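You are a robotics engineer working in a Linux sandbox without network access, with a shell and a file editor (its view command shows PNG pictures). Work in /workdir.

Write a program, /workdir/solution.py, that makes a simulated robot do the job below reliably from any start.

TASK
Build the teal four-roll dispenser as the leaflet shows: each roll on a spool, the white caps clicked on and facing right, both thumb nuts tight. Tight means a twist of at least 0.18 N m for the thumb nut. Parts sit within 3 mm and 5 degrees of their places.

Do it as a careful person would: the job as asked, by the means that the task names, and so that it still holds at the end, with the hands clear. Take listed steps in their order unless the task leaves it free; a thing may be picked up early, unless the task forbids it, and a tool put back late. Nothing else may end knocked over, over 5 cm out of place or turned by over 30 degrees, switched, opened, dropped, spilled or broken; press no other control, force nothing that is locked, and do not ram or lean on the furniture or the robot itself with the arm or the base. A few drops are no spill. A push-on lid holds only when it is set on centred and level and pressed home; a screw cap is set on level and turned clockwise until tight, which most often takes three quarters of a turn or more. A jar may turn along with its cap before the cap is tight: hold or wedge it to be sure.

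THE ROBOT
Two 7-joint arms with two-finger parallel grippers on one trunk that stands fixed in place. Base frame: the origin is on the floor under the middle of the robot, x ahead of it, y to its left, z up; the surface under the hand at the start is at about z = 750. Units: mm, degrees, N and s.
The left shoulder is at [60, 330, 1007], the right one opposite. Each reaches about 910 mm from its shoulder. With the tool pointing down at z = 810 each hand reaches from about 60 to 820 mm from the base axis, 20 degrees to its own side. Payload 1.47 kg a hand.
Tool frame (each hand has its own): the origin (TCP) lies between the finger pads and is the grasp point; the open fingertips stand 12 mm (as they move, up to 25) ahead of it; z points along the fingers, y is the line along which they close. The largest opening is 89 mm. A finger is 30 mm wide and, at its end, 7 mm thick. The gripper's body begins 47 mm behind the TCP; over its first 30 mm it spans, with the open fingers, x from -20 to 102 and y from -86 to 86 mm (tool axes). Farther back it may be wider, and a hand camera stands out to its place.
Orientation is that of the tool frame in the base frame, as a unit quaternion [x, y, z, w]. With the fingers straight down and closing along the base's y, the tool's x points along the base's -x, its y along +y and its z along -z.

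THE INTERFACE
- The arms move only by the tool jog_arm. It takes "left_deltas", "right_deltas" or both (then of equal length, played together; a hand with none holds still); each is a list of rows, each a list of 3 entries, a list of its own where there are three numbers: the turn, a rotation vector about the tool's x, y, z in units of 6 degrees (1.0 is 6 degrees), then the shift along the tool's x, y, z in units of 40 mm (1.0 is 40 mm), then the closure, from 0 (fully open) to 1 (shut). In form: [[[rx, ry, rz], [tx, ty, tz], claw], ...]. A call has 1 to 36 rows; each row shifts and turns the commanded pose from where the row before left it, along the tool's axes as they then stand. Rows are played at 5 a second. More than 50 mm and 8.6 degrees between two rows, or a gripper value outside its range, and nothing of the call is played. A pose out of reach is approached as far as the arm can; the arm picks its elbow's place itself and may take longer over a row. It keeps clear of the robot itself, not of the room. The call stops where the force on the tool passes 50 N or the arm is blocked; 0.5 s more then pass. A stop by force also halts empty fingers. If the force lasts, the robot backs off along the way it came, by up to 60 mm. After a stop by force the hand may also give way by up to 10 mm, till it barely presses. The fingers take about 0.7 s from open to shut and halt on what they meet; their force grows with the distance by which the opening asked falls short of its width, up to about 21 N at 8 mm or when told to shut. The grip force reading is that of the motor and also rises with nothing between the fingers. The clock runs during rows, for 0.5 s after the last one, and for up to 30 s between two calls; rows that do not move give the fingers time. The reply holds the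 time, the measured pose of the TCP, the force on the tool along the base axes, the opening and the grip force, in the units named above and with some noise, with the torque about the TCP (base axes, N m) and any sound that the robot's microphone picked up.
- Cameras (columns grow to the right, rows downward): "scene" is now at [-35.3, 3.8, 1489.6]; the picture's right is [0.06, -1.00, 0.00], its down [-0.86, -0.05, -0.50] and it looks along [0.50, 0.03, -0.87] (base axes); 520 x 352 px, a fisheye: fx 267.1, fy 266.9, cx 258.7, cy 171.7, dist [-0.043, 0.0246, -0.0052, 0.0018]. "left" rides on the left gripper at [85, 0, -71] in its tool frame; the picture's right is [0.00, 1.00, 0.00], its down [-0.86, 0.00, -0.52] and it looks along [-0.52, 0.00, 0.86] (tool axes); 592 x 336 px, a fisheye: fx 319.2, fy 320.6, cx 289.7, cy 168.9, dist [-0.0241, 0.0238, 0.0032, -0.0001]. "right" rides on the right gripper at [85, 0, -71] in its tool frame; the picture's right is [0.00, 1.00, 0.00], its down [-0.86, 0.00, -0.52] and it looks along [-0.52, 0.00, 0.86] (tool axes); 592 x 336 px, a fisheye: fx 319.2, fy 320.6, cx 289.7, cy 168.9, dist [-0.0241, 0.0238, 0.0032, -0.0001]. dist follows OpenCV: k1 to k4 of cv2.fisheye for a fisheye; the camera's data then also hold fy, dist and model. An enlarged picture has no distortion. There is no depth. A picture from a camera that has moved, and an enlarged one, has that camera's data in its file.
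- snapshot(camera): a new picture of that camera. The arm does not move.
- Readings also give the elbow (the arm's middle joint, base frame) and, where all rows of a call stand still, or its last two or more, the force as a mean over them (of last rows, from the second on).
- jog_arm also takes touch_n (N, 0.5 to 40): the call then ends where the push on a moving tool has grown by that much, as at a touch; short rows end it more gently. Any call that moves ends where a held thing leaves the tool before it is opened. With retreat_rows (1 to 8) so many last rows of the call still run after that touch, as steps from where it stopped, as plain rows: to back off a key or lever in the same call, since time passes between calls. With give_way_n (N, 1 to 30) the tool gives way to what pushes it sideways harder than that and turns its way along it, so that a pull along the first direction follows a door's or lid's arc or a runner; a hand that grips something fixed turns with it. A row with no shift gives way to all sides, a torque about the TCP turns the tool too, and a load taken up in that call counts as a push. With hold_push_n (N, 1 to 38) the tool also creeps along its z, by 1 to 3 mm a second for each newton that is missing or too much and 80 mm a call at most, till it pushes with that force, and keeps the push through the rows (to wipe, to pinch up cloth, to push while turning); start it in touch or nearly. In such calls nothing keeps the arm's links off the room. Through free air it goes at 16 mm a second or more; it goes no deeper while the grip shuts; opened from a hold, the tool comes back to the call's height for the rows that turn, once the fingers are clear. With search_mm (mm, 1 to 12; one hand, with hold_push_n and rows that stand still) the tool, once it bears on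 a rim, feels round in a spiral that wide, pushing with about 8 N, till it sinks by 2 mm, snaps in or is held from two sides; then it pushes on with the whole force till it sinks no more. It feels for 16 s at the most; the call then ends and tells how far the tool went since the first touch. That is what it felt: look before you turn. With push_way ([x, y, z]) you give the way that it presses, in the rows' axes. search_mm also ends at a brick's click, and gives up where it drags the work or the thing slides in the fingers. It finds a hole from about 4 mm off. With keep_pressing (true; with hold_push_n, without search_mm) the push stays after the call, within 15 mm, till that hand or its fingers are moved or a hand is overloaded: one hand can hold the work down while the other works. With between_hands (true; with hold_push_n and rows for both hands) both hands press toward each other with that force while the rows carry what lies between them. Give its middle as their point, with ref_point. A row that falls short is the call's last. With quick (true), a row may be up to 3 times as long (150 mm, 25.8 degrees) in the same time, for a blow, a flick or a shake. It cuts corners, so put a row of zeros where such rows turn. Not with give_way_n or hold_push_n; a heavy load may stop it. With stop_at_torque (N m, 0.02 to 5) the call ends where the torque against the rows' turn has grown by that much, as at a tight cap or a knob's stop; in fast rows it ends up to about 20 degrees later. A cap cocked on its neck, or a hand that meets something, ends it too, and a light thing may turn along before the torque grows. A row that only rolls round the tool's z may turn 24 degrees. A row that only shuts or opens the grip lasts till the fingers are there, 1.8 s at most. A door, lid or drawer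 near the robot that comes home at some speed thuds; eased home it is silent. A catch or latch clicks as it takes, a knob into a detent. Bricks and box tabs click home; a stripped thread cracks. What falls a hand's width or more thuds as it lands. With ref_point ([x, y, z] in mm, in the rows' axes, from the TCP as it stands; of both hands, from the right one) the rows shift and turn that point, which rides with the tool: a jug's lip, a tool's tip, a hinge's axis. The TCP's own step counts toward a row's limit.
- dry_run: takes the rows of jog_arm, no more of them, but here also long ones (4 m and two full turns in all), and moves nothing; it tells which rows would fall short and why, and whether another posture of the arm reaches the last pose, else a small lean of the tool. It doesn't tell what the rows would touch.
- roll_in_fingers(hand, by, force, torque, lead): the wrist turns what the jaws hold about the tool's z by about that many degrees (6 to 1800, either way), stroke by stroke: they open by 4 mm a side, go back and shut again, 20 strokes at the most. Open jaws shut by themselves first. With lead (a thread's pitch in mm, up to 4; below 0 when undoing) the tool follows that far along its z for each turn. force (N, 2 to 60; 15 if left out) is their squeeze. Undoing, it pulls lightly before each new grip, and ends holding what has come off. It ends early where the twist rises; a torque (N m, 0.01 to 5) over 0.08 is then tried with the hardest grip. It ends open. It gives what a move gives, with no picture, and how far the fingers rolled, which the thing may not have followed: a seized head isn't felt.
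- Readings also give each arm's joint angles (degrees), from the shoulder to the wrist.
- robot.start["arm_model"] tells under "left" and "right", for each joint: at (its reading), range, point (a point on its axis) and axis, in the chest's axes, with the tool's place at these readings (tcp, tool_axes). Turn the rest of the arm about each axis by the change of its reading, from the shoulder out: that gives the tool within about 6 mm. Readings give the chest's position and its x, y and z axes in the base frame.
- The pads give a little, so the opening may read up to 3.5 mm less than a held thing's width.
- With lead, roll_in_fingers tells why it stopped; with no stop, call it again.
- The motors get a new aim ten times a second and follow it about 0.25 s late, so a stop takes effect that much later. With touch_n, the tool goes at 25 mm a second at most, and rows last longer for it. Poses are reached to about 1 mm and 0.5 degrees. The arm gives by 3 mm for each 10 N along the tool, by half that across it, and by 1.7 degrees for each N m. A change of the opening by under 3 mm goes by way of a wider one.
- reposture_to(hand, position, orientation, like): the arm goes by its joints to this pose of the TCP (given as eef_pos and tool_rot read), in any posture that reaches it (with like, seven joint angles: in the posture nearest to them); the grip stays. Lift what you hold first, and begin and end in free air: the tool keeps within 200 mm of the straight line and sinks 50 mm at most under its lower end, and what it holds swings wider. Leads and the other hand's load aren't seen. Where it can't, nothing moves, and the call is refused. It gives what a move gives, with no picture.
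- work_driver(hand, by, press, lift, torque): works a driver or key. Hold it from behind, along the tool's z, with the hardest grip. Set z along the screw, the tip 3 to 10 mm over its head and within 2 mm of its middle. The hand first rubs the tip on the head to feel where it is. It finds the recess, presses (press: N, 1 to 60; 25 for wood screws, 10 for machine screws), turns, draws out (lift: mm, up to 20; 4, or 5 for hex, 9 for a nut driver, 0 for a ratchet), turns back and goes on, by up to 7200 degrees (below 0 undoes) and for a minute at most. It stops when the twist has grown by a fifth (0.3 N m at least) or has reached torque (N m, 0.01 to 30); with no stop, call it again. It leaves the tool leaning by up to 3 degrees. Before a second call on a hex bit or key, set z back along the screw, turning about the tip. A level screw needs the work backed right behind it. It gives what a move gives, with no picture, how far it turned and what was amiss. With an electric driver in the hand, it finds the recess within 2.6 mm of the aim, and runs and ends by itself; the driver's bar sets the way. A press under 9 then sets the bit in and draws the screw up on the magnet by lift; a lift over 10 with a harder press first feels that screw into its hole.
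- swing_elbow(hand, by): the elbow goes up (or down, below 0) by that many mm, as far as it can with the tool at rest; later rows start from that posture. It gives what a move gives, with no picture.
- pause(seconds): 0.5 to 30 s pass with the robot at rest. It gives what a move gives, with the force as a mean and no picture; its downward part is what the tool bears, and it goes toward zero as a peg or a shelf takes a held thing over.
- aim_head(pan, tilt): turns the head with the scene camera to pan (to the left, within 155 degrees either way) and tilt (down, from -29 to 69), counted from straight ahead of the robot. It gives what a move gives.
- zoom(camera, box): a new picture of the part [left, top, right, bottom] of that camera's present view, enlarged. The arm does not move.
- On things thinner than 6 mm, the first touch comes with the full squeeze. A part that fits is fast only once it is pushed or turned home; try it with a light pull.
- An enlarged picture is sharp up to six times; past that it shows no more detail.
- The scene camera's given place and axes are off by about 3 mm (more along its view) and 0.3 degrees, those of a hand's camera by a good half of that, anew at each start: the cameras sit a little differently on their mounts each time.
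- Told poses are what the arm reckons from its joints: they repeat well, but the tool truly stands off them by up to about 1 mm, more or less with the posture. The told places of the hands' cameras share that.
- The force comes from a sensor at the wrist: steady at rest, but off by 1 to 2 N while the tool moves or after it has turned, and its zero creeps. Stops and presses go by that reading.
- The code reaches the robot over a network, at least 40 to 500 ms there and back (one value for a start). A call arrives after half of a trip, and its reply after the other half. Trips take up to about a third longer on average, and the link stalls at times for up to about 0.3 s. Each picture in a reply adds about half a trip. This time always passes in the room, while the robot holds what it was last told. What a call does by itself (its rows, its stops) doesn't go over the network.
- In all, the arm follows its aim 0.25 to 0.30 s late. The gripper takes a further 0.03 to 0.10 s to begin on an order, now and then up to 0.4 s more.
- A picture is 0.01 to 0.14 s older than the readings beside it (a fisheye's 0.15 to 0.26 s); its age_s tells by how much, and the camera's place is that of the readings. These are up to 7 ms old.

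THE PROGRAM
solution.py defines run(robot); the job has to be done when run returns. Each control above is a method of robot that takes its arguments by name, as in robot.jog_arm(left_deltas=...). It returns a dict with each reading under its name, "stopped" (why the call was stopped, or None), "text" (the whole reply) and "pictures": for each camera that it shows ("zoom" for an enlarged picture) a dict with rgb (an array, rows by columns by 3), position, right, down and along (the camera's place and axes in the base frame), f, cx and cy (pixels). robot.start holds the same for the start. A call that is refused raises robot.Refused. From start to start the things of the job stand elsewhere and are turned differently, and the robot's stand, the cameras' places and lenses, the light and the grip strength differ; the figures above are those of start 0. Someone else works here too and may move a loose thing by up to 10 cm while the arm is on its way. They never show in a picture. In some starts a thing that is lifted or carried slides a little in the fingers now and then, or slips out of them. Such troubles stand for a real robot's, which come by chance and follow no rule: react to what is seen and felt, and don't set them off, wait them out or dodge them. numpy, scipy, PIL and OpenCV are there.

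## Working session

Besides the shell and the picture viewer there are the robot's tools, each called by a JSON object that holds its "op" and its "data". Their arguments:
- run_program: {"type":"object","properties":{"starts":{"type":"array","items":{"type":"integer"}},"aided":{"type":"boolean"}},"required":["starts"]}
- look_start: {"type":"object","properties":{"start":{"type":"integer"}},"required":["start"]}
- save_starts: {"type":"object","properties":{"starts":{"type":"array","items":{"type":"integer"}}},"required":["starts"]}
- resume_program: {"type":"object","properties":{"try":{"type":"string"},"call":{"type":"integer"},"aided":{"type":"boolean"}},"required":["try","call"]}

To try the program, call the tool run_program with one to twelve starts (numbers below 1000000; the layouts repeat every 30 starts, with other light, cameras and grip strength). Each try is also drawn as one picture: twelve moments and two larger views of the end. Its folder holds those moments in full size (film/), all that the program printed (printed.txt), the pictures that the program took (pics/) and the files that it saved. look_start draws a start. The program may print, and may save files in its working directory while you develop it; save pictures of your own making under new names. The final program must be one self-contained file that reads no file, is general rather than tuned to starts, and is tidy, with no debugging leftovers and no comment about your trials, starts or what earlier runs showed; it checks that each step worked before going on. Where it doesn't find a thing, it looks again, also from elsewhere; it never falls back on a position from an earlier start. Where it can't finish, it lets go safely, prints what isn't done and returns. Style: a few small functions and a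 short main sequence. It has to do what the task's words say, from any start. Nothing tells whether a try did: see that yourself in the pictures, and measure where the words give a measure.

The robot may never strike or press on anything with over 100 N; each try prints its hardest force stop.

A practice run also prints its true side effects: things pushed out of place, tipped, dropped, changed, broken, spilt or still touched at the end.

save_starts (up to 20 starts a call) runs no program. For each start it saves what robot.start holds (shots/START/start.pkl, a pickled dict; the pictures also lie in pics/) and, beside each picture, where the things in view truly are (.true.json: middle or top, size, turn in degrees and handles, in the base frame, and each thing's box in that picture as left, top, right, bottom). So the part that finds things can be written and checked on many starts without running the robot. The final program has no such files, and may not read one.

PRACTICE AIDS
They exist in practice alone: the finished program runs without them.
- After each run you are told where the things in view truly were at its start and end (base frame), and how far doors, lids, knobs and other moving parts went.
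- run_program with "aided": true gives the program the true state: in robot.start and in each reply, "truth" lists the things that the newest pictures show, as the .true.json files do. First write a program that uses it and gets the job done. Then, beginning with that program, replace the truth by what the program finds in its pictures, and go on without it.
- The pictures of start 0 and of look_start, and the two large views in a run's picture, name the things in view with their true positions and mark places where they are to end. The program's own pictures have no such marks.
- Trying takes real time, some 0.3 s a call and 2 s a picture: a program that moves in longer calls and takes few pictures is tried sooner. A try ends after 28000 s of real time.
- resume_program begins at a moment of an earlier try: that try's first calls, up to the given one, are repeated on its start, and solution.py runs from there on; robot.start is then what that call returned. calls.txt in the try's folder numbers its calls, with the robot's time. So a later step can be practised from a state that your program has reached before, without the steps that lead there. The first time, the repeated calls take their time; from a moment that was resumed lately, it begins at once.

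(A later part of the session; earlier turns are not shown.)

View /workdir/runs/062_start2023/film.png

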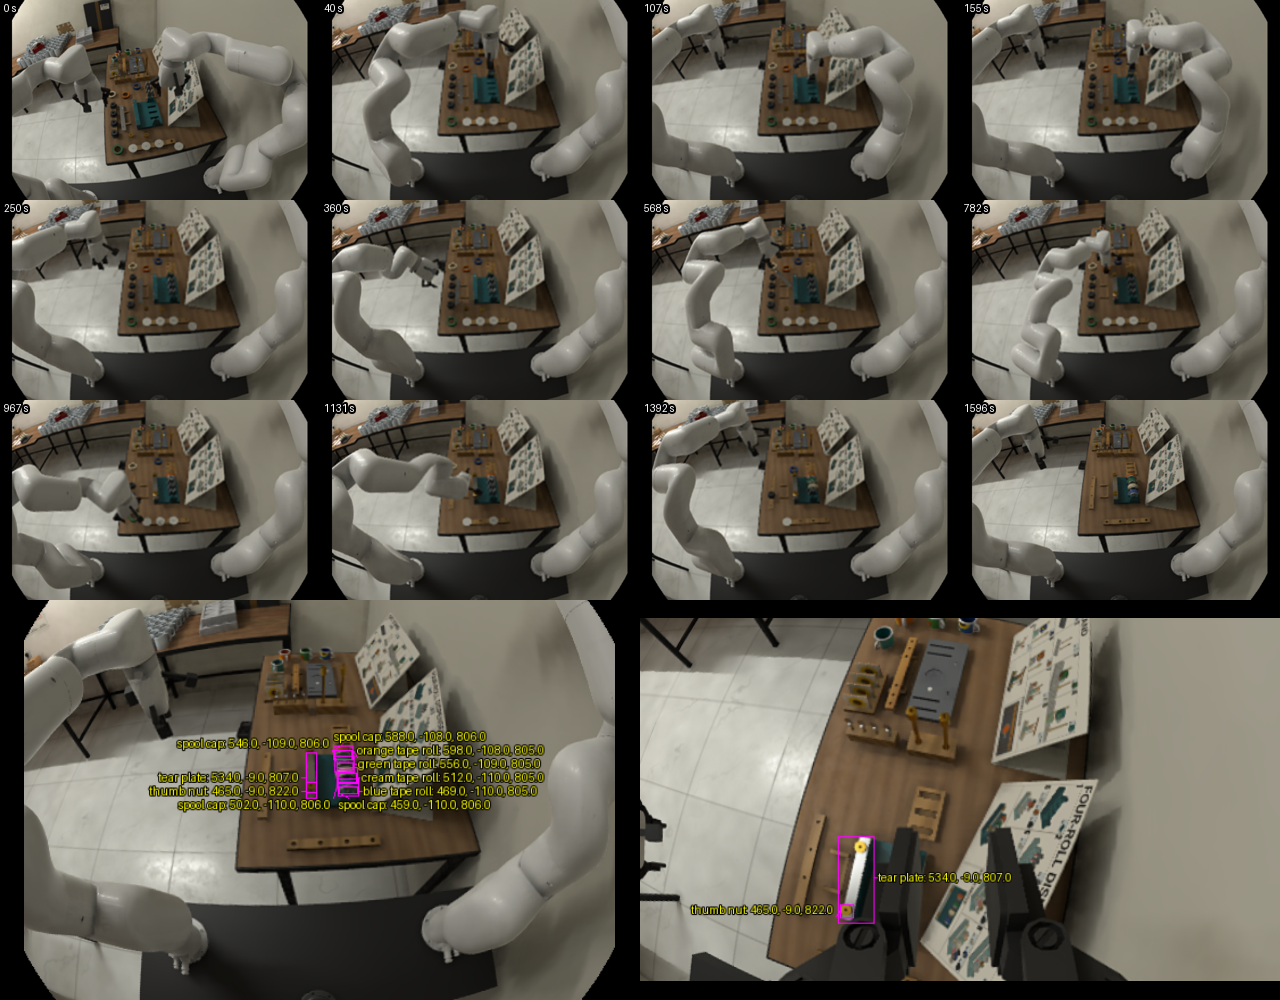

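```bash
cd /workdir && cat src/a_geom.py src/b_kit.py
```

```text
"""Builds the four-roll tape dispenser.

The head camera finds the kit by matching models of its parts to the picture. A hand camera looks again
before each grasp, lines the held part up with its seat and checks it there. Units: mm, degrees, N.
"""
import itertools
import re
from dataclasses import dataclass, field, replace
from functools import cached_property, lru_cache
from operator import itemgetter

import cv2
import numpy as np
from scipy.spatial import ConvexHull, KDTree
from scipy.spatial.transform import Rotation

TABLE = 750.0
TRUNK = 150  # the hands stay ahead of this x
WALL = -460  # and left of this y
X, Y, Z = np.eye(3)
inv, norm, first = np.linalg.inv, np.linalg.norm, itemgetter(0)


class Trouble(Exception):
    """A step did not work."""


# ---------------------------------------------------------------- poses (4 x 4)

def shift(*position):
    pose = np.eye(4)
    pose[:3, 3] = np.ravel(position)
    return pose


def turn(rotvec):
    pose = np.eye(4)
    pose[:3, :3] = cv2.Rodrigues(np.radians(rotvec))[0]
    return pose


def raised(pose, height):
    return shift(height * Z) @ pose


def apply(pose, points):
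    return points @ pose[:3, :3].T + pose[:3, 3]


def nudged(pose, step):
    """The pose shifted by step[:3] and turned about its own origin by step[3:]."""
    return shift(pose[:3, 3] + step[:3]) @ turn(step[3:]) @ shift(-pose[:3, 3]) @ pose


def offset(start, end):
    """The step that nudges one pose into another."""
    rotation = Rotation.from_matrix(end[:3, :3] @ start[:3, :3].T)
    return np.r_[end[:3, 3] - start[:3, 3], rotation.as_rotvec(degrees=True)]


def near(one, other, distance, angle=360):
    step = offset(one, other)
    return norm(step[:3]) < distance and norm(step[3:]) < angle


def unit(vectors):
    return vectors / (norm(vectors, axis=-1, keepdims=True) + 1e-9)


def thinned(rows, count):
    return rows[np.random.default_rng(0).permutation(len(rows))[:count]]


# ---------------------------------------------------------------- shapes

def box(xs, ys, zs):
    """All points with these coordinates: the corners of a box, or a grid."""
    return np.stack(np.meshgrid(xs, ys, zs, indexing="ij"), -1).reshape(-1, 3).astype(float)


def disc(radius, low, high, x=0, y=0):
    angles = np.linspace(0, 2 * np.pi, 48 if radius > 15 else 24, endpoint=False)
    return np.array([[x + radius * np.cos(a), y + radius * np.sin(a), z] for a in angles for z in (low, high)])


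def peg(radius, foot, tip, chamfer):
    return np.vstack([disc(radius, foot, tip - np.sign(tip - foot) * chamfer), disc(radius - chamfer, foot, tip)])


def hull_edges(hull, spacing):
    """Samples along the edges of a convex hull: point, direction and the two face normals."""
    rows = []
    for face, corner in itertools.product(range(len(hull.simplices)), range(3)):
        other = hull.neighbors[face, corner]
        normals = hull.equations[[face, other], :3]
        if other > face and normals[0] @ normals[1] < 0.9999:
            a, b = hull.points[np.delete(hull.simplices[face], corner)]
            count = max(1, round(norm(b - a) / spacing))
            rows += [[a + (b - a) * (k + 0.5) / count, unit(b - a), *normals] for k in range(count)]
    return np.array(rows)


def within(hulls, points, margin=0):
    inside = np.zeros(points.shape[:-1], bool)
    for planes in hulls:
        inside |= (points @ planes[:, :-1].T + planes[:, -1]).max(-1) < margin
    return inside


class Shape:
    """Convex solids less convex holes."""

    def __init__(self, solids, holes=(), spacing=2.0):
        hulls = [ConvexHull(corners) for corners in (*solids, *holes)]
        planes = [np.unique(hull.equations.round(5), axis=0) for hull in hulls]
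        self.solids, self.holes = planes[:len(solids)], planes[len(solids):]
        corners = np.vstack(solids)
        self.radius = norm(corners, axis=1).max()

        edges = np.vstack([hull_edges(hull, spacing) for hull in hulls])
        point, along, normal = edges[:, None, 0], edges[:, None, 1], edges[:, None, 2]
        angle = np.radians(np.arange(5, 360, 10))[:, None]
        filled = self.contains(point + 0.2 * (np.cos(angle) * normal + np.sin(angle) * np.cross(along, normal)))
        outside = filled.any(1) & ~filled.all(1)
        self.edges, self.sharp = edges[outside], abs(filled[outside].mean(1) - 0.5) > 0.09

        spans = zip(corners.min(0) + 0.5, corners.max(0) - 0.5)
        grid = box(*(np.linspace(low, high, 2 + int((high - low) / spacing / 3)) for low, high in spans))
        self.inside = grid[self.contains(grid)]
        cloud = np.vstack([self.edges[self.sharp, 0], self.edges[:, 0], self.inside])
        self.cloud = cloud[np.unique(cloud // (2 * spacing), axis=0, return_index=True)[1]]

    def contains(self, points):
        return within(self.solids, points) & ~within(self.holes, points)

    def hides(self, points, eye):
        """Which of the points the shape hides from the eye."""
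        hidden = np.zeros(len(points), bool)
        for planes in self.solids:
            height = points @ planes[:, :3].T + planes[:, 3] + 0.1
            rate = (eye - points) @ planes[:, :3].T + 1e-9
            enter = np.where(rate < 0, -height / rate, 0).max(1).clip(0)
            leave = np.where(rate > 0, -height / rate, 1).min(1).clip(None, 1)
            hit = leave > enter
            share = (enter + (leave - enter) * np.arange(1, 8)[:, None] / 8)[:, hit, None]
            hidden[hit] |= ~within(self.holes, points[hit] + share * (eye - points[hit])).all(0)
        return hidden

    def outline(self, eye):
        """Points and directions of the creases and of the silhouette."""
        facing = np.einsum("nk,njk->nj", eye - self.edges[:, 0], self.edges[:, 2:]) > 0
        return self.edges[self.sharp | (facing[:, 0] != facing[:, 1]), :2]


# ---------------------------------------------------------------- the kit

LEVEL = (20, 20, 0.4, 0.1, 0.1, 20)  # how far a pose may be off: along x, y, z and about them
LOOSE = (20, 20, 3, 6, 6, 20)
STILL = (1, 1, 1, 1, 1, 1)
HELD = (10, 10, 1.5, 3, 3, 15)  # with the fingers closing along z


def fingertip(opening):
    """How far the fingertips stand ahead of the TCP."""
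    return np.sqrt(55 ** 2 - (opening / 2 - 9) ** 2) - 30


@dataclass
class Hold:
    """A place at which the fingers can close across a part."""
    width: float
    pose: np.ndarray  # in the part's frame, the fingers closing along its y
    depth: float = 0  # how far below it the fingers may reach
    pitches: tuple = ()  # of the fingers, for mounting the part; above 0 the camera's side is up
    cost: float = 0
    rights: bool = True  # whether a fallen part can be set upright by it

    def tool(self, pitch, aside, overlap):
        return self.pose @ turn(180 * X) @ turn(pitch * Y) @ shift(aside, 0, overlap - fingertip(self.width))

    def for_mounting(self):
        """Tool poses in the part's frame, each with its cost."""
        for pitch in self.pitches:
            aside, slope = 8 * np.clip(pitch / 15, -1, 1), np.radians(abs(pitch))
            overlap = np.clip((self.depth - (16 - abs(aside)) * np.sin(slope)) / np.cos(slope), 1.5, 18)
            yield self.tool(pitch, aside, overlap), self.cost + abs(pitch) / 8

    def from_all_sides(self):
        """The same for a fallen part: the more upright it can be set down, the better."""
        for pitch, (aside, overlap) in itertools.product(range(-165, 195, 15), ((0, 9), (-9, 3), (9, 3))):
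            if self.rights:
                yield self.tool(pitch, aside, overlap), self.cost + max(abs(pitch - 10) - 40, 0) / 2 - overlap / 2


def tilts(*angles, axes=(Y,)):
    return tuple(angle * unit(axis) for angle in angles for axis in axes)


@dataclass(eq=False)
class Kind:
    name: str
    shape: Shape
    colour: tuple  # logs of red and blue over green, and of green over the picture's median
    spins: tuple = (0, 180)  # turns about its z that leave it the same
    rests: tuple = (0 * Y,)  # the tilts in which it may lie, the usual ones first
    leans: tuple = tilts(40, 75, 115, 150, 180)  # rarer ones, against other things
    perch: float = 0  # how high over the table it usually lies
    holds: tuple = ()
    entry: float = 0  # how deep it goes into its seat
    drop: float = 0  # how far short of its seat it may be let go
    proud: float = 0  # how far short of its seat it stays until it is fastened
    beside: float = 0  # how far beside its seat it is lined up, so as not to hide it

    @property
    def spread(self):
        return LOOSE if self.holds else LEVEL

    @property
    def hover(self):
        """The shift from its seat to where it is lined up."""
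        return shift(0, self.beside, max(self.entry + 12, 35))


def horn(x, foot, shoulder, top):
    """The solid and the notch of a support for the reels."""
    xs = (x - 6.95, x + 6.95)
    solid = np.vstack([box(xs, (-24.8, 24.8), np.unique([foot, shoulder])), box(xs, (-13.8, 13.8), top)])
    funnel = np.vstack([box(xs, (-4.8, 4.8), top - 7.5), box(xs, (-8.1, 8.1), top)])
    return [solid], [funnel, box(xs, (-4.8, 4.8), (top - 15.5, top))]


def base_shape():
    solids = [box((-96.8, 96.8), (-38.2, 111.4), (0, 20)), box((-96.8, 96.8), (88.6, 111.4), (20, 55))]
    solids += [disc(2.9, 55, 69, x, 100) for x in (-70, 70)]
    holes = [box((x - 7.4, x + 7.4), (-25.35, 25.35), (6, 20)) for x in (-43, 0, 43)]
    for solid, notch in (horn(x, 20, 20, 67.8) for x in (-86, 86)):
        solids, holes = solids + solid, holes + notch
    return Shape(solids, holes, 3)


def rack_shape(height, radius):
    return Shape([box((-125, 125), (-14, 14), (0, height))], [disc(radius, 4, height, x) for x in RACK_HOLES], 3)


def blade(half, ys, tip):
    """A layer of a finger, with its rounded tip."""
    arc = 2.7 * (1 - np.array([[np.cos(a), np.sin(a)] for a in np.radians([0, 30, 60, 90])]))
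    return np.vstack([box((-half, half), ys, -39)] + [box((x - half, half - x), ys, tip - z) for x, z in arc])


ROUND = tuple(range(0, 360, 15))
RACK_HOLES = (-105, -35, 35, 105)
WOOD = (0.2, -0.42, 0.2)
BASE = Kind("base", base_shape(), (-0.6, 0.05, -0.1), spins=(0,))
LEAFLET = Kind("leaflet", Shape([box((-214, 214), (-152, 152), (-1, 1))], spacing=6), (0, 0, 0.7), (0,), (60 * X,))
SPOOL_RACK = Kind("spool rack", rack_shape(12, 4.5), WOOD)
CAP_RACK = Kind("cap rack", rack_shape(15, 6.6), WOOD)
SUPPORT_RACK = Kind(
    "support rack", Shape([box((-60, 60), (-35, 35), (0, 11.8))],
                          [box((x - 7.9, x + 7.9), (-26.3, 26.3), (4, 11.8)) for x in (-42, 0, 42)], 3), WOOD)
PLATE_STAND = Kind(
    "plate stand", Shape([box((x - 5, x + 5), (-25, 25), (0, 12)) for x in (-45, 45)]
                         + [box((-40, 40), (-25, -15), (0, 4))], spacing=3), WOOD, spins=(0,))
SUPPORT = Kind(
    "support", Shape(*horn(0, -31, -17, 31)), (0, 0, -0.1), rests=(*tilts(0, 90, 30, 60, 120), 103 * X),
    holds=(Hold(14, shift(14 * Z) @ turn(90 * Z), 17, (-30, -15, 0, 15, 30)), Hold(47, shift(-2 * Z), cost=5),
           Hold(36, shift(22 * Z), cost=25), Hold(62, turn(90 * X), cost=25),
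           *(Hold(71, turn(angle * X) @ shift(-4.7 * Z), cost=35) for angle in (122, -122))),
    leans=tilts(*range(20, 180, 22), axes=(X, X + Y, X - Y)) + tilts(150, 180), perch=4, entry=14, drop=4)
PLATE = Kind(
    "tear plate", Shape([box((-95, 95), (-12.6, 12.6), (-2, 2))], [disc(3.85, -2, 2, x) for x in (-70, 70)]),
    (0, 0, 0.5), rests=(*tilts(0, 15), 40 * X),
    holds=tuple(Hold(24, shift(x * X), depth, (0,), abs(x) / 5 + 7 - depth)
                for x in range(-75, 90, 15) for depth in (7, 3)),
    leans=tilts(7, 25, 35) + tilts(25, 60, 85, axes=(X, 4 * X + Y, 4 * X - Y)),
    perch=12, entry=14, drop=7, beside=-36)
NUT = Kind(
    "thumb nut", Shape([disc(12.8, -5, 5), disc(7, -10, -5)], [disc(3.05, -10, 5)], 1.5),
    (0.25, -1.1, 0), ROUND, tilts(0, 180, 90, 41),
    holds=(Hold(24.5, np.eye(4), 5, (0, 20, 40)),), entry=10, drop=7.5, proud=5.5)
SPOOL = Kind(
    "spool", Shape([disc(4, -20, -14), disc(24, -14, -10), disc(18.2, -10, 9.4)], [disc(6.15, -1, 9.4)]),
    (0, 0, -0.8), ROUND, tilts(0, 19, 107, 180, 60, 145),
    holds=(Hold(36.4, shift(Z), 8, (-30, -15, 0, 15, 30, 45)), Hold(48, shift(-12 * Z), cost=15)),
    perch=6, entry=6, drop=2.5)
CAP = Kind(
    "cap", Shape([peg(5.85, -2, -11, 1.5), disc(24, -2, 2), peg(4, 2, 8, 0.8)]),
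    (0, 0, 0.7), ROUND, tilts(0, 23, 163, 180, 55, 130), tilts(40, 75, 95, 115, 148),
    holds=(Hold(48, np.eye(4), 4, (-15, 0, 15)), Hold(8, shift(5 * Z), 2.2, (0,), 10)),
    perch=6, entry=9, drop=6, proud=4)
ROLL = Shape([disc(29, -9.5, 9.5)], [disc(18.7, -9.5, 9.5)])
RIM = turn(90 * X) @ shift(21 * Z)  # of a roll that stands on edge
COLOURS = dict(orange=(0.55, -0.9, -0.1), green=(-0.6, -0.37, 0), cream=(0.06, -0.2, 0.6), blue=(-0.4, 0.5, -0.2))
ROLLS = [Kind(f"{name} roll", ROLL, colour, ROUND, tilts(0, 25, 55, 90), tilts(12, 40, 72), entry=19.4, drop=8,
              holds=(Hold(58, shift(Z), 7.5, (-30, -15, 0, 15, 30, 40, 50, 60)), Hold(19, RIM, cost=20)))
         for name, colour in COLOURS.items()]
REEL_HOLDS = (Hold(58, shift(-2 * Z), 8, (-40, -45)), Hold(27.4, RIM, cost=20),
              Hold(58, turn(90 * Y), 10, (-30, -15, 0, 15, 30), rights=False),
              Hold(58, turn(180 * Y), 9, (45, 55), rights=False))
REELS = [Kind(f"{name} reel", ROLL, colour, ROUND, tilts(0, 90, 20, 160, 55, 125), perch=6, holds=REEL_HOLDS,
              entry=30, drop=4) for name, colour in COLOURS.items()]
FINGER = Kind("finger", Shape([blade(15, (0, 2), -1), blade(16, (2, 7.2), 0), blade(8, (7.2, 14), -9.5)]), (0, 0, -1.2))
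KNUCKLE = Kind("knuckle", Shape([[*box((-12, 12), (2, 17), -39), *box((-12, 12), (2, 35), -70)]]), FINGER.colour)

SLOTS = [shift(x, 0, 37) for x in (43, 0, -43)]  # seats in the base's frame
RAIL = shift(0, 100, 57)
STUDS = [shift(x, 100, 69) for x in (70, -70)]
BAYS = [shift(x + 0.2, 0, 56.2) @ turn(-90 * Y) for x in (64.5, 21.5, -21.5, -64.5)]  # from the left, facing the rail
SOCKETS = [shift(x, 0, 26) for x in RACK_HOLES]  # of the spools, in their rack's frame
HUB = shift(-0.5 * Z)  # of a roll, in its spool's frame
BORE = shift(11.9 * Z)  # of a cap, in its roll's frame


@dataclass(eq=False)
class Thing:
    kind: Kind
    pose: np.ndarray = field(default_factory=lambda: np.eye(4))
    fittings: list = field(default_factory=list)  # the things mounted on it, posed in its frame
    strayed: bool = False  # whether it was found away from where it should be

    @property
    def place(self):
        return self.pose[:3, 3]

    def at(self, pose):
        return replace(self, pose=pose)

    def fitted(self):
        return [fitting.at(self.pose @ fitting.pose) for fitting in self.fittings]

    def pieces(self):
        yield self.kind, self.pose
        for fitting in self.fitted():
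            yield from fitting.pieces()

    def cloud(self):
        return np.vstack([apply(pose, kind.shape.cloud) for kind, pose in self.pieces()])

    def bottom(self):
        return self.cloud()[:, 2].min()

    def footing(self):
        """The point under it on the table, or on whatever taller it lies on."""
        return np.r_[self.place[:2], self.bottom() if self.bottom() > TABLE + 15 else TABLE]

    def settled(self):
        """The thing, laid flat on the table if it nearly lies so."""
        axis = self.pose[:3, 2] * np.sign(self.pose[2, 2])
        flat = nudged(self.pose, np.r_[0 * Z, np.degrees(np.cross(axis, Z))])
        flat = raised(flat, TABLE - self.at(flat).bottom())
        return self.at(flat) if near(flat, self.pose, 2.5, 10) else self

    def resting(self, footing, *rests):
        """The thing lying on a point with these tilts, turned every way."""
        step = 30 if self.kind.spins == ROUND else 12 if self.kind is SUPPORT else 4
        for tilt in rests:
            height = self.kind.perch * (not tilt.any() and footing[2] == TABLE) - self.at(turn(tilt)).bottom()
            for yaw in np.arange(0, 360 if norm(tilt) % 180 else 360 / len(self.kind.spins), step):
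                yield self.at(shift(footing + height * Z) @ turn(yaw * Z) @ turn(tilt))

    def overlap(self, others):
        """The share of it that lies inside the others."""
        points, radius = apply(self.pose, thinned(self.kind.shape.inside, 100)), self.kind.shape.radius
        return sum(kind.shape.contains(apply(inv(pose), points)).mean() for other in others
                   for kind, pose in other.pieces() if norm(pose[:3, 3] - self.place) < kind.shape.radius + radius)

    def surfaced(self, others, eye):
        """The thing, brought toward the eye till it is out of the others."""
        closer = (self.at(shift(way * unit(eye - self.place)) @ self.pose) for way in range(0, 100, 4))
        return next((thing for thing in closer if thing.overlap(others) < 0.12), self)

    def outline(self, eye, others=()):
        """Points and directions of the edges that show from the eye."""
        edges = np.vstack([kind.shape.outline(apply(inv(pose), eye)) @ pose[:3, :3].T + [pose[:3, 3], 0 * Z]
                           for kind, pose in self.pieces()])
        return edges[visible(edges[:, 0], eye, [self, *others])].swapaxes(0, 1)


RACKED_SUPPORTS = Thing(replace(SUPPORT, rests=tilts(0), perch=0, holds=()), fittings=[
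    Thing(SUPPORT, shift(-42 * X)), Thing(SUPPORT, shift(42 * X)), Thing(SUPPORT_RACK, shift(-35 * Z))])


def visible(points, eye, things):
    shown, rays = np.ones(len(points), bool), unit(points - eye)
    for kind, pose in (piece for thing in things for piece in thing.pieces()):
        sight = pose[:3, 3] - eye
        behind = shown & (sight @ sight - (rays @ sight) ** 2 < kind.shape.radius ** 2)
        if behind.any():
            shown[behind] = ~kind.shape.hides(apply(inv(pose), points[behind]), apply(inv(pose), eye))
    return shown
```

```bash
cd /workdir && cat src/d_arm.py
```

```text
# ---------------------------------------------------------------- the arms

WIDEST = 89
SLACK = 12  # how much wider than a part the fingers open
PARKED = {"left": (0, -10, 0, 110, 0, 80, -70), "right": (12, 0, 0, 55, 0, 80, 0)}  # out of the head's view
USUAL = {"left": (0, 20, 0, 80, 0, 70, 0), "right": (20, 20, -20, 80, 0, 70, 0)}  # the right elbow leans off the wall
JOINT_MARGINS = [(8, 80, 8, 45, 8, 8, -999), (-8, -8, -8, -25, -8, -8, 999)]  # at the low and high end of each range


def gripper_boxes(opening, held):
    """Low and high corners of boxes round a finger, its rib and linkage, body, wrist, camera and load."""
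    side, tip = opening / 2, fingertip(opening)
    boxes = [[(-16, side, tip - 40), (16, side + 7.2, tip)], [(-8, side, tip - 45), (8, side + 14, tip - 10)],
             [(-18, 0, -80), (18, side + 32, tip - 42)], [(-18, 0, -80), (18, side + 52, tip - 57)],
             [(-28, 0, -77), (39, 54, -44)], [(-57, 0, -290), (57, 57, -77)], [(0, -16, -100), (108, 16, -64)]]
    return np.float32(boxes + ([[held.cloud().min(0), held.cloud().max(0)]] if held else []))


def corners(boxes):
    return np.vstack([box((low[0], high[0]), (-high[1], high[1]), (low[2], high[2])) for low, high in boxes])


def clearances(boxes, pose, cloud):
    """How far each box, or its mirror image, keeps from the points with the tool at a pose."""
    points = np.float32(apply(inv(pose), cloud)).T.copy()
    points[1] = abs(points[1])
    return np.array([np.maximum(low - points, points - high).max(0).min() for low, high in boxes[..., None]])


def backed(pose, distance):
    """A tool pose drawn back as nearly upward as the fingers can slide off a part."""
    side = pose[:3, 1]
    return shift(distance * unit(Z - side[2] * side)) @ pose


def white_of(rgb):
    """A camera's colour cast: the colour of the palest things in one of its pictures."""
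    pixels = rgb[rgb.max(2) < 250] + 4.0
    pixels = pixels[pixels[:, 2] >= np.percentile(pixels[:, 2], 90)]
    return np.median(pixels / pixels[:, 1:2], axis=0)


def enlarged(robot, camera, share=1.0):
    """A new picture, free of colour cast, of a square that takes up a share of the height of a camera's view."""
    wide = robot.start["pictures"][camera]["rgb"]
    size, white = np.array(wide.shape[1::-1]), white_of(wide)
    square = np.r_[size - share * size[1], size + share * size[1]] / 2
    picture = robot.zoom(camera=camera, box=square.astype(int).tolist())["pictures"]["zoom"]
    return {**picture, "rgb": (picture["rgb"] / white).clip(0, 255 / white.max())}


class Arm:
    def __init__(self, robot, side):
        self.robot, self.side = robot, side
        self.model = {name: np.array(values) for name, values in robot.start["arm_model"][side].items()}
        self.chest = shift(robot.start["chest position"])
        self.held = None  # the thing in the fingers, posed in the tool's frame
        self.taken_from = None  # where it can be put back
        self.handicap = 3 * (side == "right")  # added to the cost of its moves
        self.clicked = False  # whether the cap of the reel in the making has been heard to click
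        self.width = WIDEST
        self.read(robot.start)
        self.aim, self.opening = self.pose, WIDEST  # as last commanded
        self.mount = inv(self.pose) @ camera_pose(robot.start["pictures"][side])
        self.correction = np.eye(4)

    def read(self, reply):
        self.pose = shift(reply[f"{self.side}_eef_pos"])
        self.pose[:3, :3] = Rotation.from_quat(reply[f"{self.side}_tool_rot"]).as_matrix()
        before, self.width = self.width, reply[f"{self.side}_grip_width"]
        self.joints = np.array(reply[f"{self.side}_joint angles"])
        self.clicked |= bool(re.search("heard.*snap", reply["text"]))
        if reply["stopped"]:
            self.aim = self.pose
        if self.held and self.width < 2:
            self.held = None
            raise Trouble("it slipped out of the fingers")
        if self.held and abs(self.width - before) > 5:
            self.held.pose, self.taken_from = nudged(self.held.pose, np.r_[10 * Z, 90 * X]), None
            raise Trouble("it tipped over in the fingers")
        return reply

    def forward(self, joints):
        """The tool's poses for rows of joint angles, how they change with each angle, and the joints' places."""
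        poses, axes, pivots = np.tile(self.chest, (len(joints), 1, 1)), [], []
        for axis, point, angles in zip(self.model["axis"], self.model["point"], (joints - self.model["at"]).T):
            axes.append(poses[:, :3, :3] @ axis)
            pivots.append(poses[:, :3] @ np.r_[point, 1])
            poses[:, :3, :3] @= Rotation.from_rotvec(np.outer(angles, axis), degrees=True).as_matrix()
            poses[:, :3, 3] = pivots[-1] - poses[:, :3, :3] @ point
        poses = poses @ shift(self.model["tcp"])
        poses[:, :3, :3] @= self.model["tool_axes"].T
        slopes = np.dstack([np.radians(np.cross(axes, poses[:, :3, 3] - pivots)), axes])
        return poses, slopes.swapaxes(0, 1), pivots

    def elbow_room(self, joints, cloud):
        """The room that the forearm has to spare from tall things and from the wall, for rows of joint angles."""
        pivots, tall = self.forward(joints)[2], cloud[cloud[:, 2] > TABLE + 200]
        forearms = np.linspace(pivots[3], pivots[5], 5)
        return np.minimum(KDTree(tall).query(forearms)[0] - 115, forearms[..., 1] - WALL - 130).min(0)

    def solve(self, goals, likes=None):
        """Joint angles for tool poses, how far the tool has to lean to get there, and the poses with that lean."""
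        if likes is None:
            x, y, _ = (goals[:, :3, 3] - 250 * goals[:, :3, 2] - self.model["point"][0]).T
            likes = np.tile(np.array(USUAL[self.side], float), (len(goals), 1))
            likes[:, 0] += np.degrees(np.arctan2(y, x)) * self.model["axis"][0, 2]
        low, high = self.model["range"].T + JOINT_MARGINS
        joints, weights = likes, np.repeat([1, 0.5], 3)
        bias = np.array([0, 0, 1e-3, 0, 5e-5, 0, 0])
        for _ in range(30):
            poses, slopes, _ = self.forward(joints)
            lean = Rotation.from_matrix(goals[:, :3, :3] @ poses[:, :3, :3].swapaxes(1, 2)).as_rotvec(degrees=True)
            miss = np.c_[goals[:, :3, 3] - poses[:, :3, 3], lean]
            beyond = joints.clip(low, high) - joints
            stiffness = np.eye(7) * (0.005 + bias + 10 * (beyond != 0))[:, None]
            pull = np.einsum("njk,nk->nj", slopes, miss * weights ** 2) + bias * (likes - joints) + 10 * beyond
            step = np.linalg.solve(slopes * weights ** 2 @ slopes.swapaxes(1, 2) + stiffness, pull[..., None])[..., 0]
            joints = joints + step / (abs(step).max(1, keepdims=True) / 30).clip(1)
        joints[:, 6] = (joints[:, 6] + 180) % 360 - 180
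        poses[:, :3, 3], leans = goals[:, :3, 3], norm(miss, axis=1)
        return joints, leans, np.where(leans[:, None, None] < 0.5, goals, poses)

    def posture(self, goal, like=None):
        """Goes by the joints to a pose close by."""
        joints, _, poses = self.solve(goal[None], (self.joints if like is None else like)[None])
        self.aim = poses[0]
        reply = self.read(self.robot.reposture_to(
            hand=self.side, position=goal[:3, 3].tolist(), like=joints[0].tolist(),
            orientation=Rotation.from_matrix(self.aim[:3, :3]).as_quat().tolist()))
        if reply["stopped"]:
            self.handicap += 20 * ("blocked" in reply["stopped"])
            raise Trouble(reply["stopped"])

    def travel(self, goal, cloud, joints=None):
        """Goes to a pose at the lowest level at which hand and load clear the points."""
        joints = self.solve(goal[None])[0][0] if joints is None else joints
        legs = 1 + int(max(norm(offset(self.pose, goal)[:3]) / 130, abs(joints - self.joints)[:6].max() / 22))
        postures = np.linspace(self.joints, joints, 12 * legs + 1)
        poses, boxes = self.forward(postures)[0], gripper_boxes(self.width, self.held)
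        poses[[0, -1]] = self.pose, goal
        for level in np.arange(poses[[0, -1], 2, 3].min(), TABLE + 400, 15):
            poses[:, 2, 3] = poses[:, 2, 3].clip(level)
            if all(apply(pose, corners(boxes))[:, 2].min() > TABLE + 15 and clearances(boxes, pose, cloud).min() > 16
                   for pose in poses):
                break
        for pose, like in zip(poses[::12], postures[::12]):
            if not near(pose, self.pose, 5, 5) and not near(pose, goal, 5, 15):
                self.posture(pose, like)
        self.posture(goal, joints)

    def park(self, cloud):
        joints = np.array(PARKED[self.side], float)
        goal = self.forward(joints[None])[0][0]
        if not near(self.pose, goal, 20, 10):
            self.travel(goal, cloud, joints)

    def jog(self, goal, pace=15, rest=0, **options):
        """Goes straight to a pose, by the pace in each row, and rests for some rows."""
        step = offset(self.aim, goal)
        count = min(1 + int(max(norm(step[:3]) / pace, norm(step[3:]) / 8)), 36 - rest)
        poses = [nudged(self.aim, share * step) for share in np.linspace(0, 1, count + 1)] + [goal] * rest
        steps = [offset(np.eye(4), inv(before) @ after) for before, after in zip(poses, poses[1:])]
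        rows = [[(step[3:] / 6).tolist(), (step[:3] / 40).tolist(), 1 - self.opening / WIDEST] for step in steps]
        self.aim = goal
        return self.read(self.robot.jog_arm(**{f"{self.side}_deltas": rows}, **options))

    def grip(self, opening):
        self.opening = min(opening, WIDEST)
        if abs(self.width - self.opening) > 1:
            self.jog(self.aim, rest=1)

    def press(self, force, **options):
        """Presses straight down."""
        self.jog(self.aim, rest=7, hold_push_n=force, push_way=(-self.aim[2, :3]).tolist(), **options)
        self.aim = self.pose

    def rise(self, height):
        """Draws the hand up. Pressed fingertips coming free can cut that short; so does a part that is stuck."""
        goal = backed(self.aim, height)
        for _ in range(3):
            reply = self.jog(goal, touch_n=6) if self.held else self.jog(goal)
            if self.held and reply[f"{self.side}_force"][2] < -6:
                self.release()
                raise Trouble("it is stuck")
            if not reply["stopped"]:
                break

    def release(self):
        self.held = None
        self.grip(self.width + SLACK - 2)
        self.rise(50)

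    def both(self, kind):
        """The two fingers, or the two knuckles."""
        finger = shift(0, self.width / 2, fingertip(self.width))
        return Thing(kind, self.pose @ finger, [Thing(kind, inv(finger) @ turn(180 * Z) @ finger)])

    def look(self):
        self.read(self.robot.pause(seconds=0.6))
        picture = enlarged(self.robot, self.side)
        self.pose = camera_pose(picture) @ inv(self.mount)
        return View(picture, self.correction, [self.both(KNUCKLE), self.both(FINGER)])

    def calibrate(self):
        """Finds how the hand's camera really sits, from the sight of the fingers."""
        self.grip(50)
        view = self.look()
        seen = fingers = view.foreground.pop()
        for _ in range(2):
            seen = track([view], seen, (), (3, 3, 3, 0.02, 0.02, 0.02), view.pose[:3, :3])[1]
        self.correction = self.correction @ view.correction(seen, fingers)
```

```bash
cd /workdir && cat src/c_vision.py
```

```text
# ---------------------------------------------------------------- seeing

SURE = 0.38  # the least score of a thing that is where it is expected
CERTAIN = 0.55  # and of one that turns up elsewhere


def camera_pose(picture):
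    pose = shift(picture["position"])
    pose[:3, :3] = Rotation.from_matrix(np.array([picture[axis] for axis in ("right", "down", "along")]).T).as_matrix()
    return pose


def lattice(radius, spacing, heights=0):
    span = spacing * np.arange(-(radius // spacing), radius // spacing + 1)
    points = box(span, span, heights)
    return points[norm(points[:, :2], axis=1) <= radius]


class View:
    """An enlarged picture, and the means to match things to it."""

    def __init__(self, picture, correction, foreground=()):
        self.foreground, self.novel = foreground, 1
        self.pose = camera_pose(picture) @ correction
        self.eye = self.pose[:3, 3]
        self.focal = f = picture["f"]
        self.projection = np.array([[f, 0, picture["cx"]], [0, f, picture["cy"]], Z]) @ inv(self.pose)[:3]
        self.light = cv2.GaussianBlur(16 * np.sqrt(picture["rgb"].astype(np.float32) + 4), (0, 0), 0.8)
        red, green, blue = cv2.split(2 * np.log(self.light))
        self.colours = np.dstack([red - green, blue - green, green - np.median(green)])

    def correction(self, seen, true):
        """The change to the camera's pose that would show a thing at its true place."""
        return inv(self.pose) @ true.pose @ inv(seen.pose) @ self.pose

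    def pixels(self, points):
        scaled = apply(self.projection, points)
        return (scaled[..., :2] / scaled[..., 2:].clip(1)).astype(np.float32)

    def pixel_size(self, place):
        return norm(place - self.eye) / self.focal

    def shows(self, points):
        return (abs(self.pixels(points) - len(self.light) / 2) < len(self.light) / 2 - 5).all(-1)

    def sample(self, image, points, shifts):
        """The image's values at the points: a row for each shift."""
        u, v, w = (np.add.outer(np.float32(shifts @ row[:3]), np.float32(points @ row[:3] + row[3]))
                   for row in self.projection)
        return cv2.remap(image, u / w, v / w, cv2.INTER_LINEAR)

    def outline(self, thing, others):
        points, directions = thing.outline(self.eye, [*others, *self.foreground])
        shown = thinned(np.flatnonzero(self.shows(points)), 500)
        return points[shown], directions[shown]

    def showing(self, thing, others):
        """Points in a thing that no other hides."""
        inside = apply(thing.pose, thinned(thing.kind.shape.inside, 50))
        return inside[visible(inside, self.eye, [*others, *self.foreground]) & self.shows(inside)]

    def whiteness(self, thing, others):
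        columns, rows = self.pixels(self.showing(thing, others)).astype(int).T
        return (2 * self.colours[rows, columns, 2] + 0.3).clip(-1, 1)

    @lru_cache(8)
    def edge_field(self, blur):
        """For each pixel the doubled angle of its edge, as a vector that is up to 1 long."""
        light = cv2.GaussianBlur(self.light, (0, 0), blur)
        dx, dy = (cv2.Sobel(light, -1, *order) / 8 for order in ((1, 0), (0, 1)))
        strength = (dx * dx + dy * dy).sum(2, keepdims=True) + 5 / (1 + blur ** 2)
        return np.float32(np.dstack([(dy * dy - dx * dx).sum(2), (-2 * dx * dy).sum(2)]) / strength)

    @lru_cache(12)
    def likeness(self, colour):
        red, blue, brightness = cv2.split(self.colours - np.float32(colour))
        hue = np.hypot(red, blue) / np.float32(0.12 + 0.2 * norm(colour[:2]))
        return np.exp(-hue ** 2 / 2 - (brightness ** 2) ** 2)

    def despite_glare(self, tint):
        """The tint with a floor: glare may hide a thing's colour, though it does not turn it teal."""
        return np.maximum(tint, np.float32(0.4) * (self.likeness(BASE.colour) < 0.4))

    @cached_property
    def table(self):
        """A mask of the table top: the hull of the largest wooden patch."""
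        _, labels, stats, _ = cv2.connectedComponentsWithStats(cv2.erode(np.uint8(self.likeness(WOOD) > 0.35), None))
        patch = cv2.findNonZero(np.uint8(labels == np.r_[0, stats[1:, cv2.CC_STAT_AREA]].argmax()))
        return cv2.fillConvexPoly(np.zeros(labels.shape, np.float32), cv2.convexHull(patch), 1)

    def blot_out(self, image, thing):
        if self.shows(thing.cloud()).any():
            cv2.fillConvexPoly(image, np.int32(cv2.convexHull(self.pixels(thing.cloud()))), 0)

    def discount(self, backdrop):
        """Keeps searches away from what looks the same as in an earlier picture."""
        change = norm(cv2.blur(self.light - backdrop / np.median(backdrop / self.light), (3, 3)), axis=2)
        self.novel = cv2.dilate(np.float32(change > 14), None, iterations=3)

    def unexplained(self, colour, blur, known):
        """The edges, and the likeness to a colour, of what is on the table besides the known things."""
        wood = np.median(self.colours[self.table * self.likeness(WOOD) > 0.35], axis=0)
        red, blue, brightness = cv2.split(self.colours - wood)
        bare = np.exp(-(red ** 2 + blue ** 2) / 0.12 ** 2 - (brightness.clip(0) / 0.35) ** 2)
        edged, tinted = self.table.clip(0.7), self.table.clip(0.15) * (1 - bare) ** 2 * self.novel
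        for thing in (*known, *self.foreground):
            columns, rows = self.pixels(self.outline(thing, ())[0]).round().astype(int).T
            edged[rows, columns] = 0
            for kind, pose in thing.pieces():
                if kind.colour[:2] == colour[:2]:
                    self.blot_out(tinted, Thing(kind, pose))
        edged = cv2.erode(edged, None, iterations=round(1 + blur))
        return self.edge_field(blur) * edged[..., None], self.likeness(colour) * tinted

    def patchiness(self, tint, points):
        """How much more of the tint there is close round each point than farther off."""
        inner, outer = (cv2.blur(tint, (int(width / self.pixel_size(points.mean(0))),) * 2) for width in (45, 110))
        columns, rows = self.pixels(points).clip(0, len(tint) - 1).astype(int).T
        return (inner - 0.8 * outer)[rows, columns] * self.shows(points)

    def scores(self, thing, others, edges, tint, shifts):
        """How well outline and colour agree with the picture, for each shift of the thing."""
        points, directions = (rows[:100 if len(shifts) > 1000 else None] for rows in self.outline(thing, others))
        inside = self.showing(thing, [*others, *thing.fitted()])
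        if len(points) < 20:
            return np.zeros(len(shifts))
        u, v = unit(self.pixels(points + directions) - self.pixels(points)).T
        doubled = np.c_[u * u - v * v, 2 * u * v]
        weights = 1 - doubled @ doubled.mean(0)  # edges that run across most others count more
        along = self.sample(edges, points, shifts).reshape(len(shifts), -1) @ (doubled * weights[:, None]).ravel()
        alike = self.sample(tint, inside, shifts).mean(1) if len(inside) > 3 else 1
        return along / (weights.sum() + 2) * np.sqrt(np.clip(1.5 * alike, 0, 1))

    def score(self, thing, others, tint=None):
        tint = self.likeness(thing.kind.colour) if tint is None else tint
        return self.scores(thing, others, self.edge_field(0.5), tint, np.zeros((1, 3)))[0]

    def nearest_edges(self, points, directions, coarseness):
        """Points of an outline, the way across it, how far that way the picture has an edge, and its weight."""
        reach = 1.5 * np.clip(1.33 / self.pixel_size(points.mean(0)), 2, 5.3) ** coarseness
        across = unit(np.cross(points - self.eye, directions))
        size = apply(inv(self.pose), points)[:, 2, None] / self.focal
        steps = np.arange(-int(2.5 * reach) - 3, int(2.5 * reach) + 4)
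        line = points[:, None] + (across * size)[:, None] * steps[:, None]
        profile = sum(cv2.remap(self.light, self.pixels(line + aside[:, None]), None, cv2.INTER_LINEAR)
                      for aside in (directions * size, -directions * size)) / 2
        slope = norm(profile[:, 2:] - profile[:, :-2], axis=2) * self.shows(line[:, 1:-1])
        before, peak, after = slope[:, :-2], slope[:, 1:-1], slope[:, 2:]
        place = steps[2:-2] + (before - after) / 2 / np.minimum(before - 2 * peak + after, -1e-6)
        peak = np.where((peak >= before) & (peak > after) & (peak > 3), peak, 0)
        best = np.arange(len(points)), (peak.clip(0, 30) * np.exp(-(place / reach) ** 2 / 2)).argmax(1)
        weight = peak[best].clip(0, 20) / 20 / (1 + (place[best] / reach / 0.6) ** 2) / (3 * size[:, 0]) ** 2
        return points, across, place[best] * size[:, 0], weight


def fit(views, thing, others, spread, axes=np.eye(3)):
    """The thing, moved so that its outline lies on the pictures' edges. The spread is along the given axes."""
    prior = np.kron(np.eye(2), axes) / spread
    prior, start = prior @ prior.T, thing.pose
    for coarseness in (1, 0.5, 0):
        outlines = [(view, *outline) for view in views if len((outline := view.outline(thing, others))[0]) >= 20]
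        back = inv(thing.pose)
        for _ in range(4 if outlines else 0):
            moved = thing.pose @ back
            edges = [view.nearest_edges(apply(moved, points), directions @ moved[:3, :3].T, coarseness)
                     for view, points, directions in outlines]
            points, across, distance, weight = map(np.concatenate, zip(*edges))
            slopes = np.c_[across, np.radians(np.cross(points - thing.place, across))]
            step = np.linalg.solve(slopes.T * weight @ slopes + prior,
                                   slopes.T @ (weight * distance) - prior @ offset(start, thing.pose))
            thing = thing.at(nudged(thing.pose, step))
    return thing


def match(views, tints, thing, others, spread, axes=np.eye(3)):
    """The score of a thing once it is fitted, and the fitted thing. The views may disagree a little."""
    fits = [fit(views, thing, others, spread, axes)]
    if len(views) > 1:
        joint = fit(views, fits[0], others, spread, axes)
        fits = [fit([view], joint, others, STILL) for view in views]
    return np.mean([view.score(it, others, tint) for view, tint, it in zip(views, tints, fits)]), fits[-1]


def reversed_reel(views, reel, others):
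    """Whether the pictures show the dark spool where the white cap should be."""
    roll, (spool, cap) = Thing(reel.kind, reel.pose), reel.fitted()
    votes = np.hstack([view.whiteness(spool, [roll, cap, *others]) for view in views]
                      + [-view.whiteness(cap, [roll, spool, *others]) for view in views])
    return votes.sum() > 0.3 * len(votes) + 2


def likeliest(views, others, matches):
    """The best match among those that lie the way that accounts for the most edges."""
    edges = [score * sum(len(view.outline(thing, others)[0]) for view in views) ** 0.4 for score, thing in matches]
    axis = matches[np.argmax(edges)][1].pose[:3, 2]
    score, thing = max((it for it in matches if it[1].pose[:3, 2] @ axis > 0.7), key=first)
    if thing.kind in REELS and reversed_reel(views, thing, others):
        thing = thing.at(thing.pose @ turn(180 * X))
    return score, thing


def search(views, fields, guesses, shifts, others, count):
    """The most promising among the guesses at a thing's pose, with all the shifts tried."""
    apart = min(norm(shifts, axis=1).max() / 6, 20)
    scores = sum(np.array([view.scores(guess, others, *field, shifts) for guess in guesses])
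                 for view, field in zip(views, fields))
    for _ in range(count):
        guess, spot = np.unravel_index(scores.argmax(), scores.shape)
        yield guesses[guess].at(shift(shifts[spot]) @ guesses[guess].pose)
        scores[max(guess - 2, 0):guess + 3, norm(shifts - shifts[spot], axis=1) < apart] = -1


def find(views, thing, others, footing, radius):
    """The best score and match for a thing within a radius of a point. Several views tell its height too."""
    kind, size = thing.kind, views[0].pixel_size(footing)
    solid = len(views) > 1 and bool(kind.holds)
    shiny = solid and kind is NUT  # its highlights call for sharp edges and the right colour
    spacing = max(3 if solid else 2, kind.shape.radius / 30, radius / 100)
    fields = [view.unexplained(kind.colour, round(spacing / size / (3.5 if shiny else 2), 1), others) for view in views]
    tints = [view.despite_glare(tint) if solid and not shiny else tint for view, (_, tint) in zip(views, fields)]
    shifts, found = lattice(radius, spacing, range(-4, 76, 4) if solid else 0), []
    if kind.holds:
        patches = sum(view.patchiness(tint, footing + 10 * Z + shifts) for view, (_, tint) in zip(views, fields))
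        shifts = shifts[np.argsort(-patches)[:3000]]
    for rarity, rests in enumerate([[tilt] for tilt in kind.rests] + ([kind.leans] if solid else [])):
        count = 2 if rarity and len(rests) == 1 else 6
        for guess in search(views, fields, list(thing.resting(footing, *rests)), shifts, (), count):
            guess = guess.surfaced(others, views[0].eye) if kind.holds and not solid else guess
            score, fitted = match(views, tints, guess, others, kind.spread)
            doubt = max(2 * fitted.overlap(others) - 0.3, 0) if solid else 0.03 * size * min(rarity, 2) ** 2
            found.append((score - doubt, fitted))
    if radius > 30 and not solid:
        best = max(found, key=first)
        return max(best, find(views, thing, others, best[1].footing(), 30), key=first)
    return likeliest(views, others, found)


def track(views, thing, others, spread, axes=np.eye(3), turns=(0,)):
    """The best score and match for a thing that may have slid a little square to the last of the axes."""
    tints = [view.despite_glare(view.likeness(thing.kind.colour)) for view in views]
    fields = [(view.edge_field(round(0.8 / view.pixel_size(thing.place), 1)), tint) for view, tint in zip(views, tints)]
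    guesses = [thing.at(nudged(thing.pose, np.r_[0 * Z, angle * axes[:, 2]])) for angle in turns]
    slid = [match(views, tints, guess, others, spread, axes)
            for guess in search(views, fields, guesses, lattice(15, 1.5) @ axes.T, others, 3)]
    edge_on = thing.kind is SUPPORT and len(views) == 1  # its depth and pitch hardly show
    score, unmoved = match(views, tints, thing, others, *([LEVEL] if edge_on else [spread, axes]))
    return max((score + (0.12 if edge_on else 0.02), unmoved), *slid, key=first)
```

```bash
cd /workdir && cat src/*.py > solution.py && python dev/lint.py; cmp solution.py finals/v4.py && echo same; wc -l solution.py; grep -n "open(\|pickle\|truth\|np.save\|np.load" solution.py
```

```text
1501 lines; long: [] 3+blank: [] trail: []
unused: []
undefined: set()
longest: [(18, 'approach'), (18, 'grasps'), (18, 'take_stock'), (19, '__init__'), (21, 'solve'), (23, 'find')]
same
1500 solution.py
```

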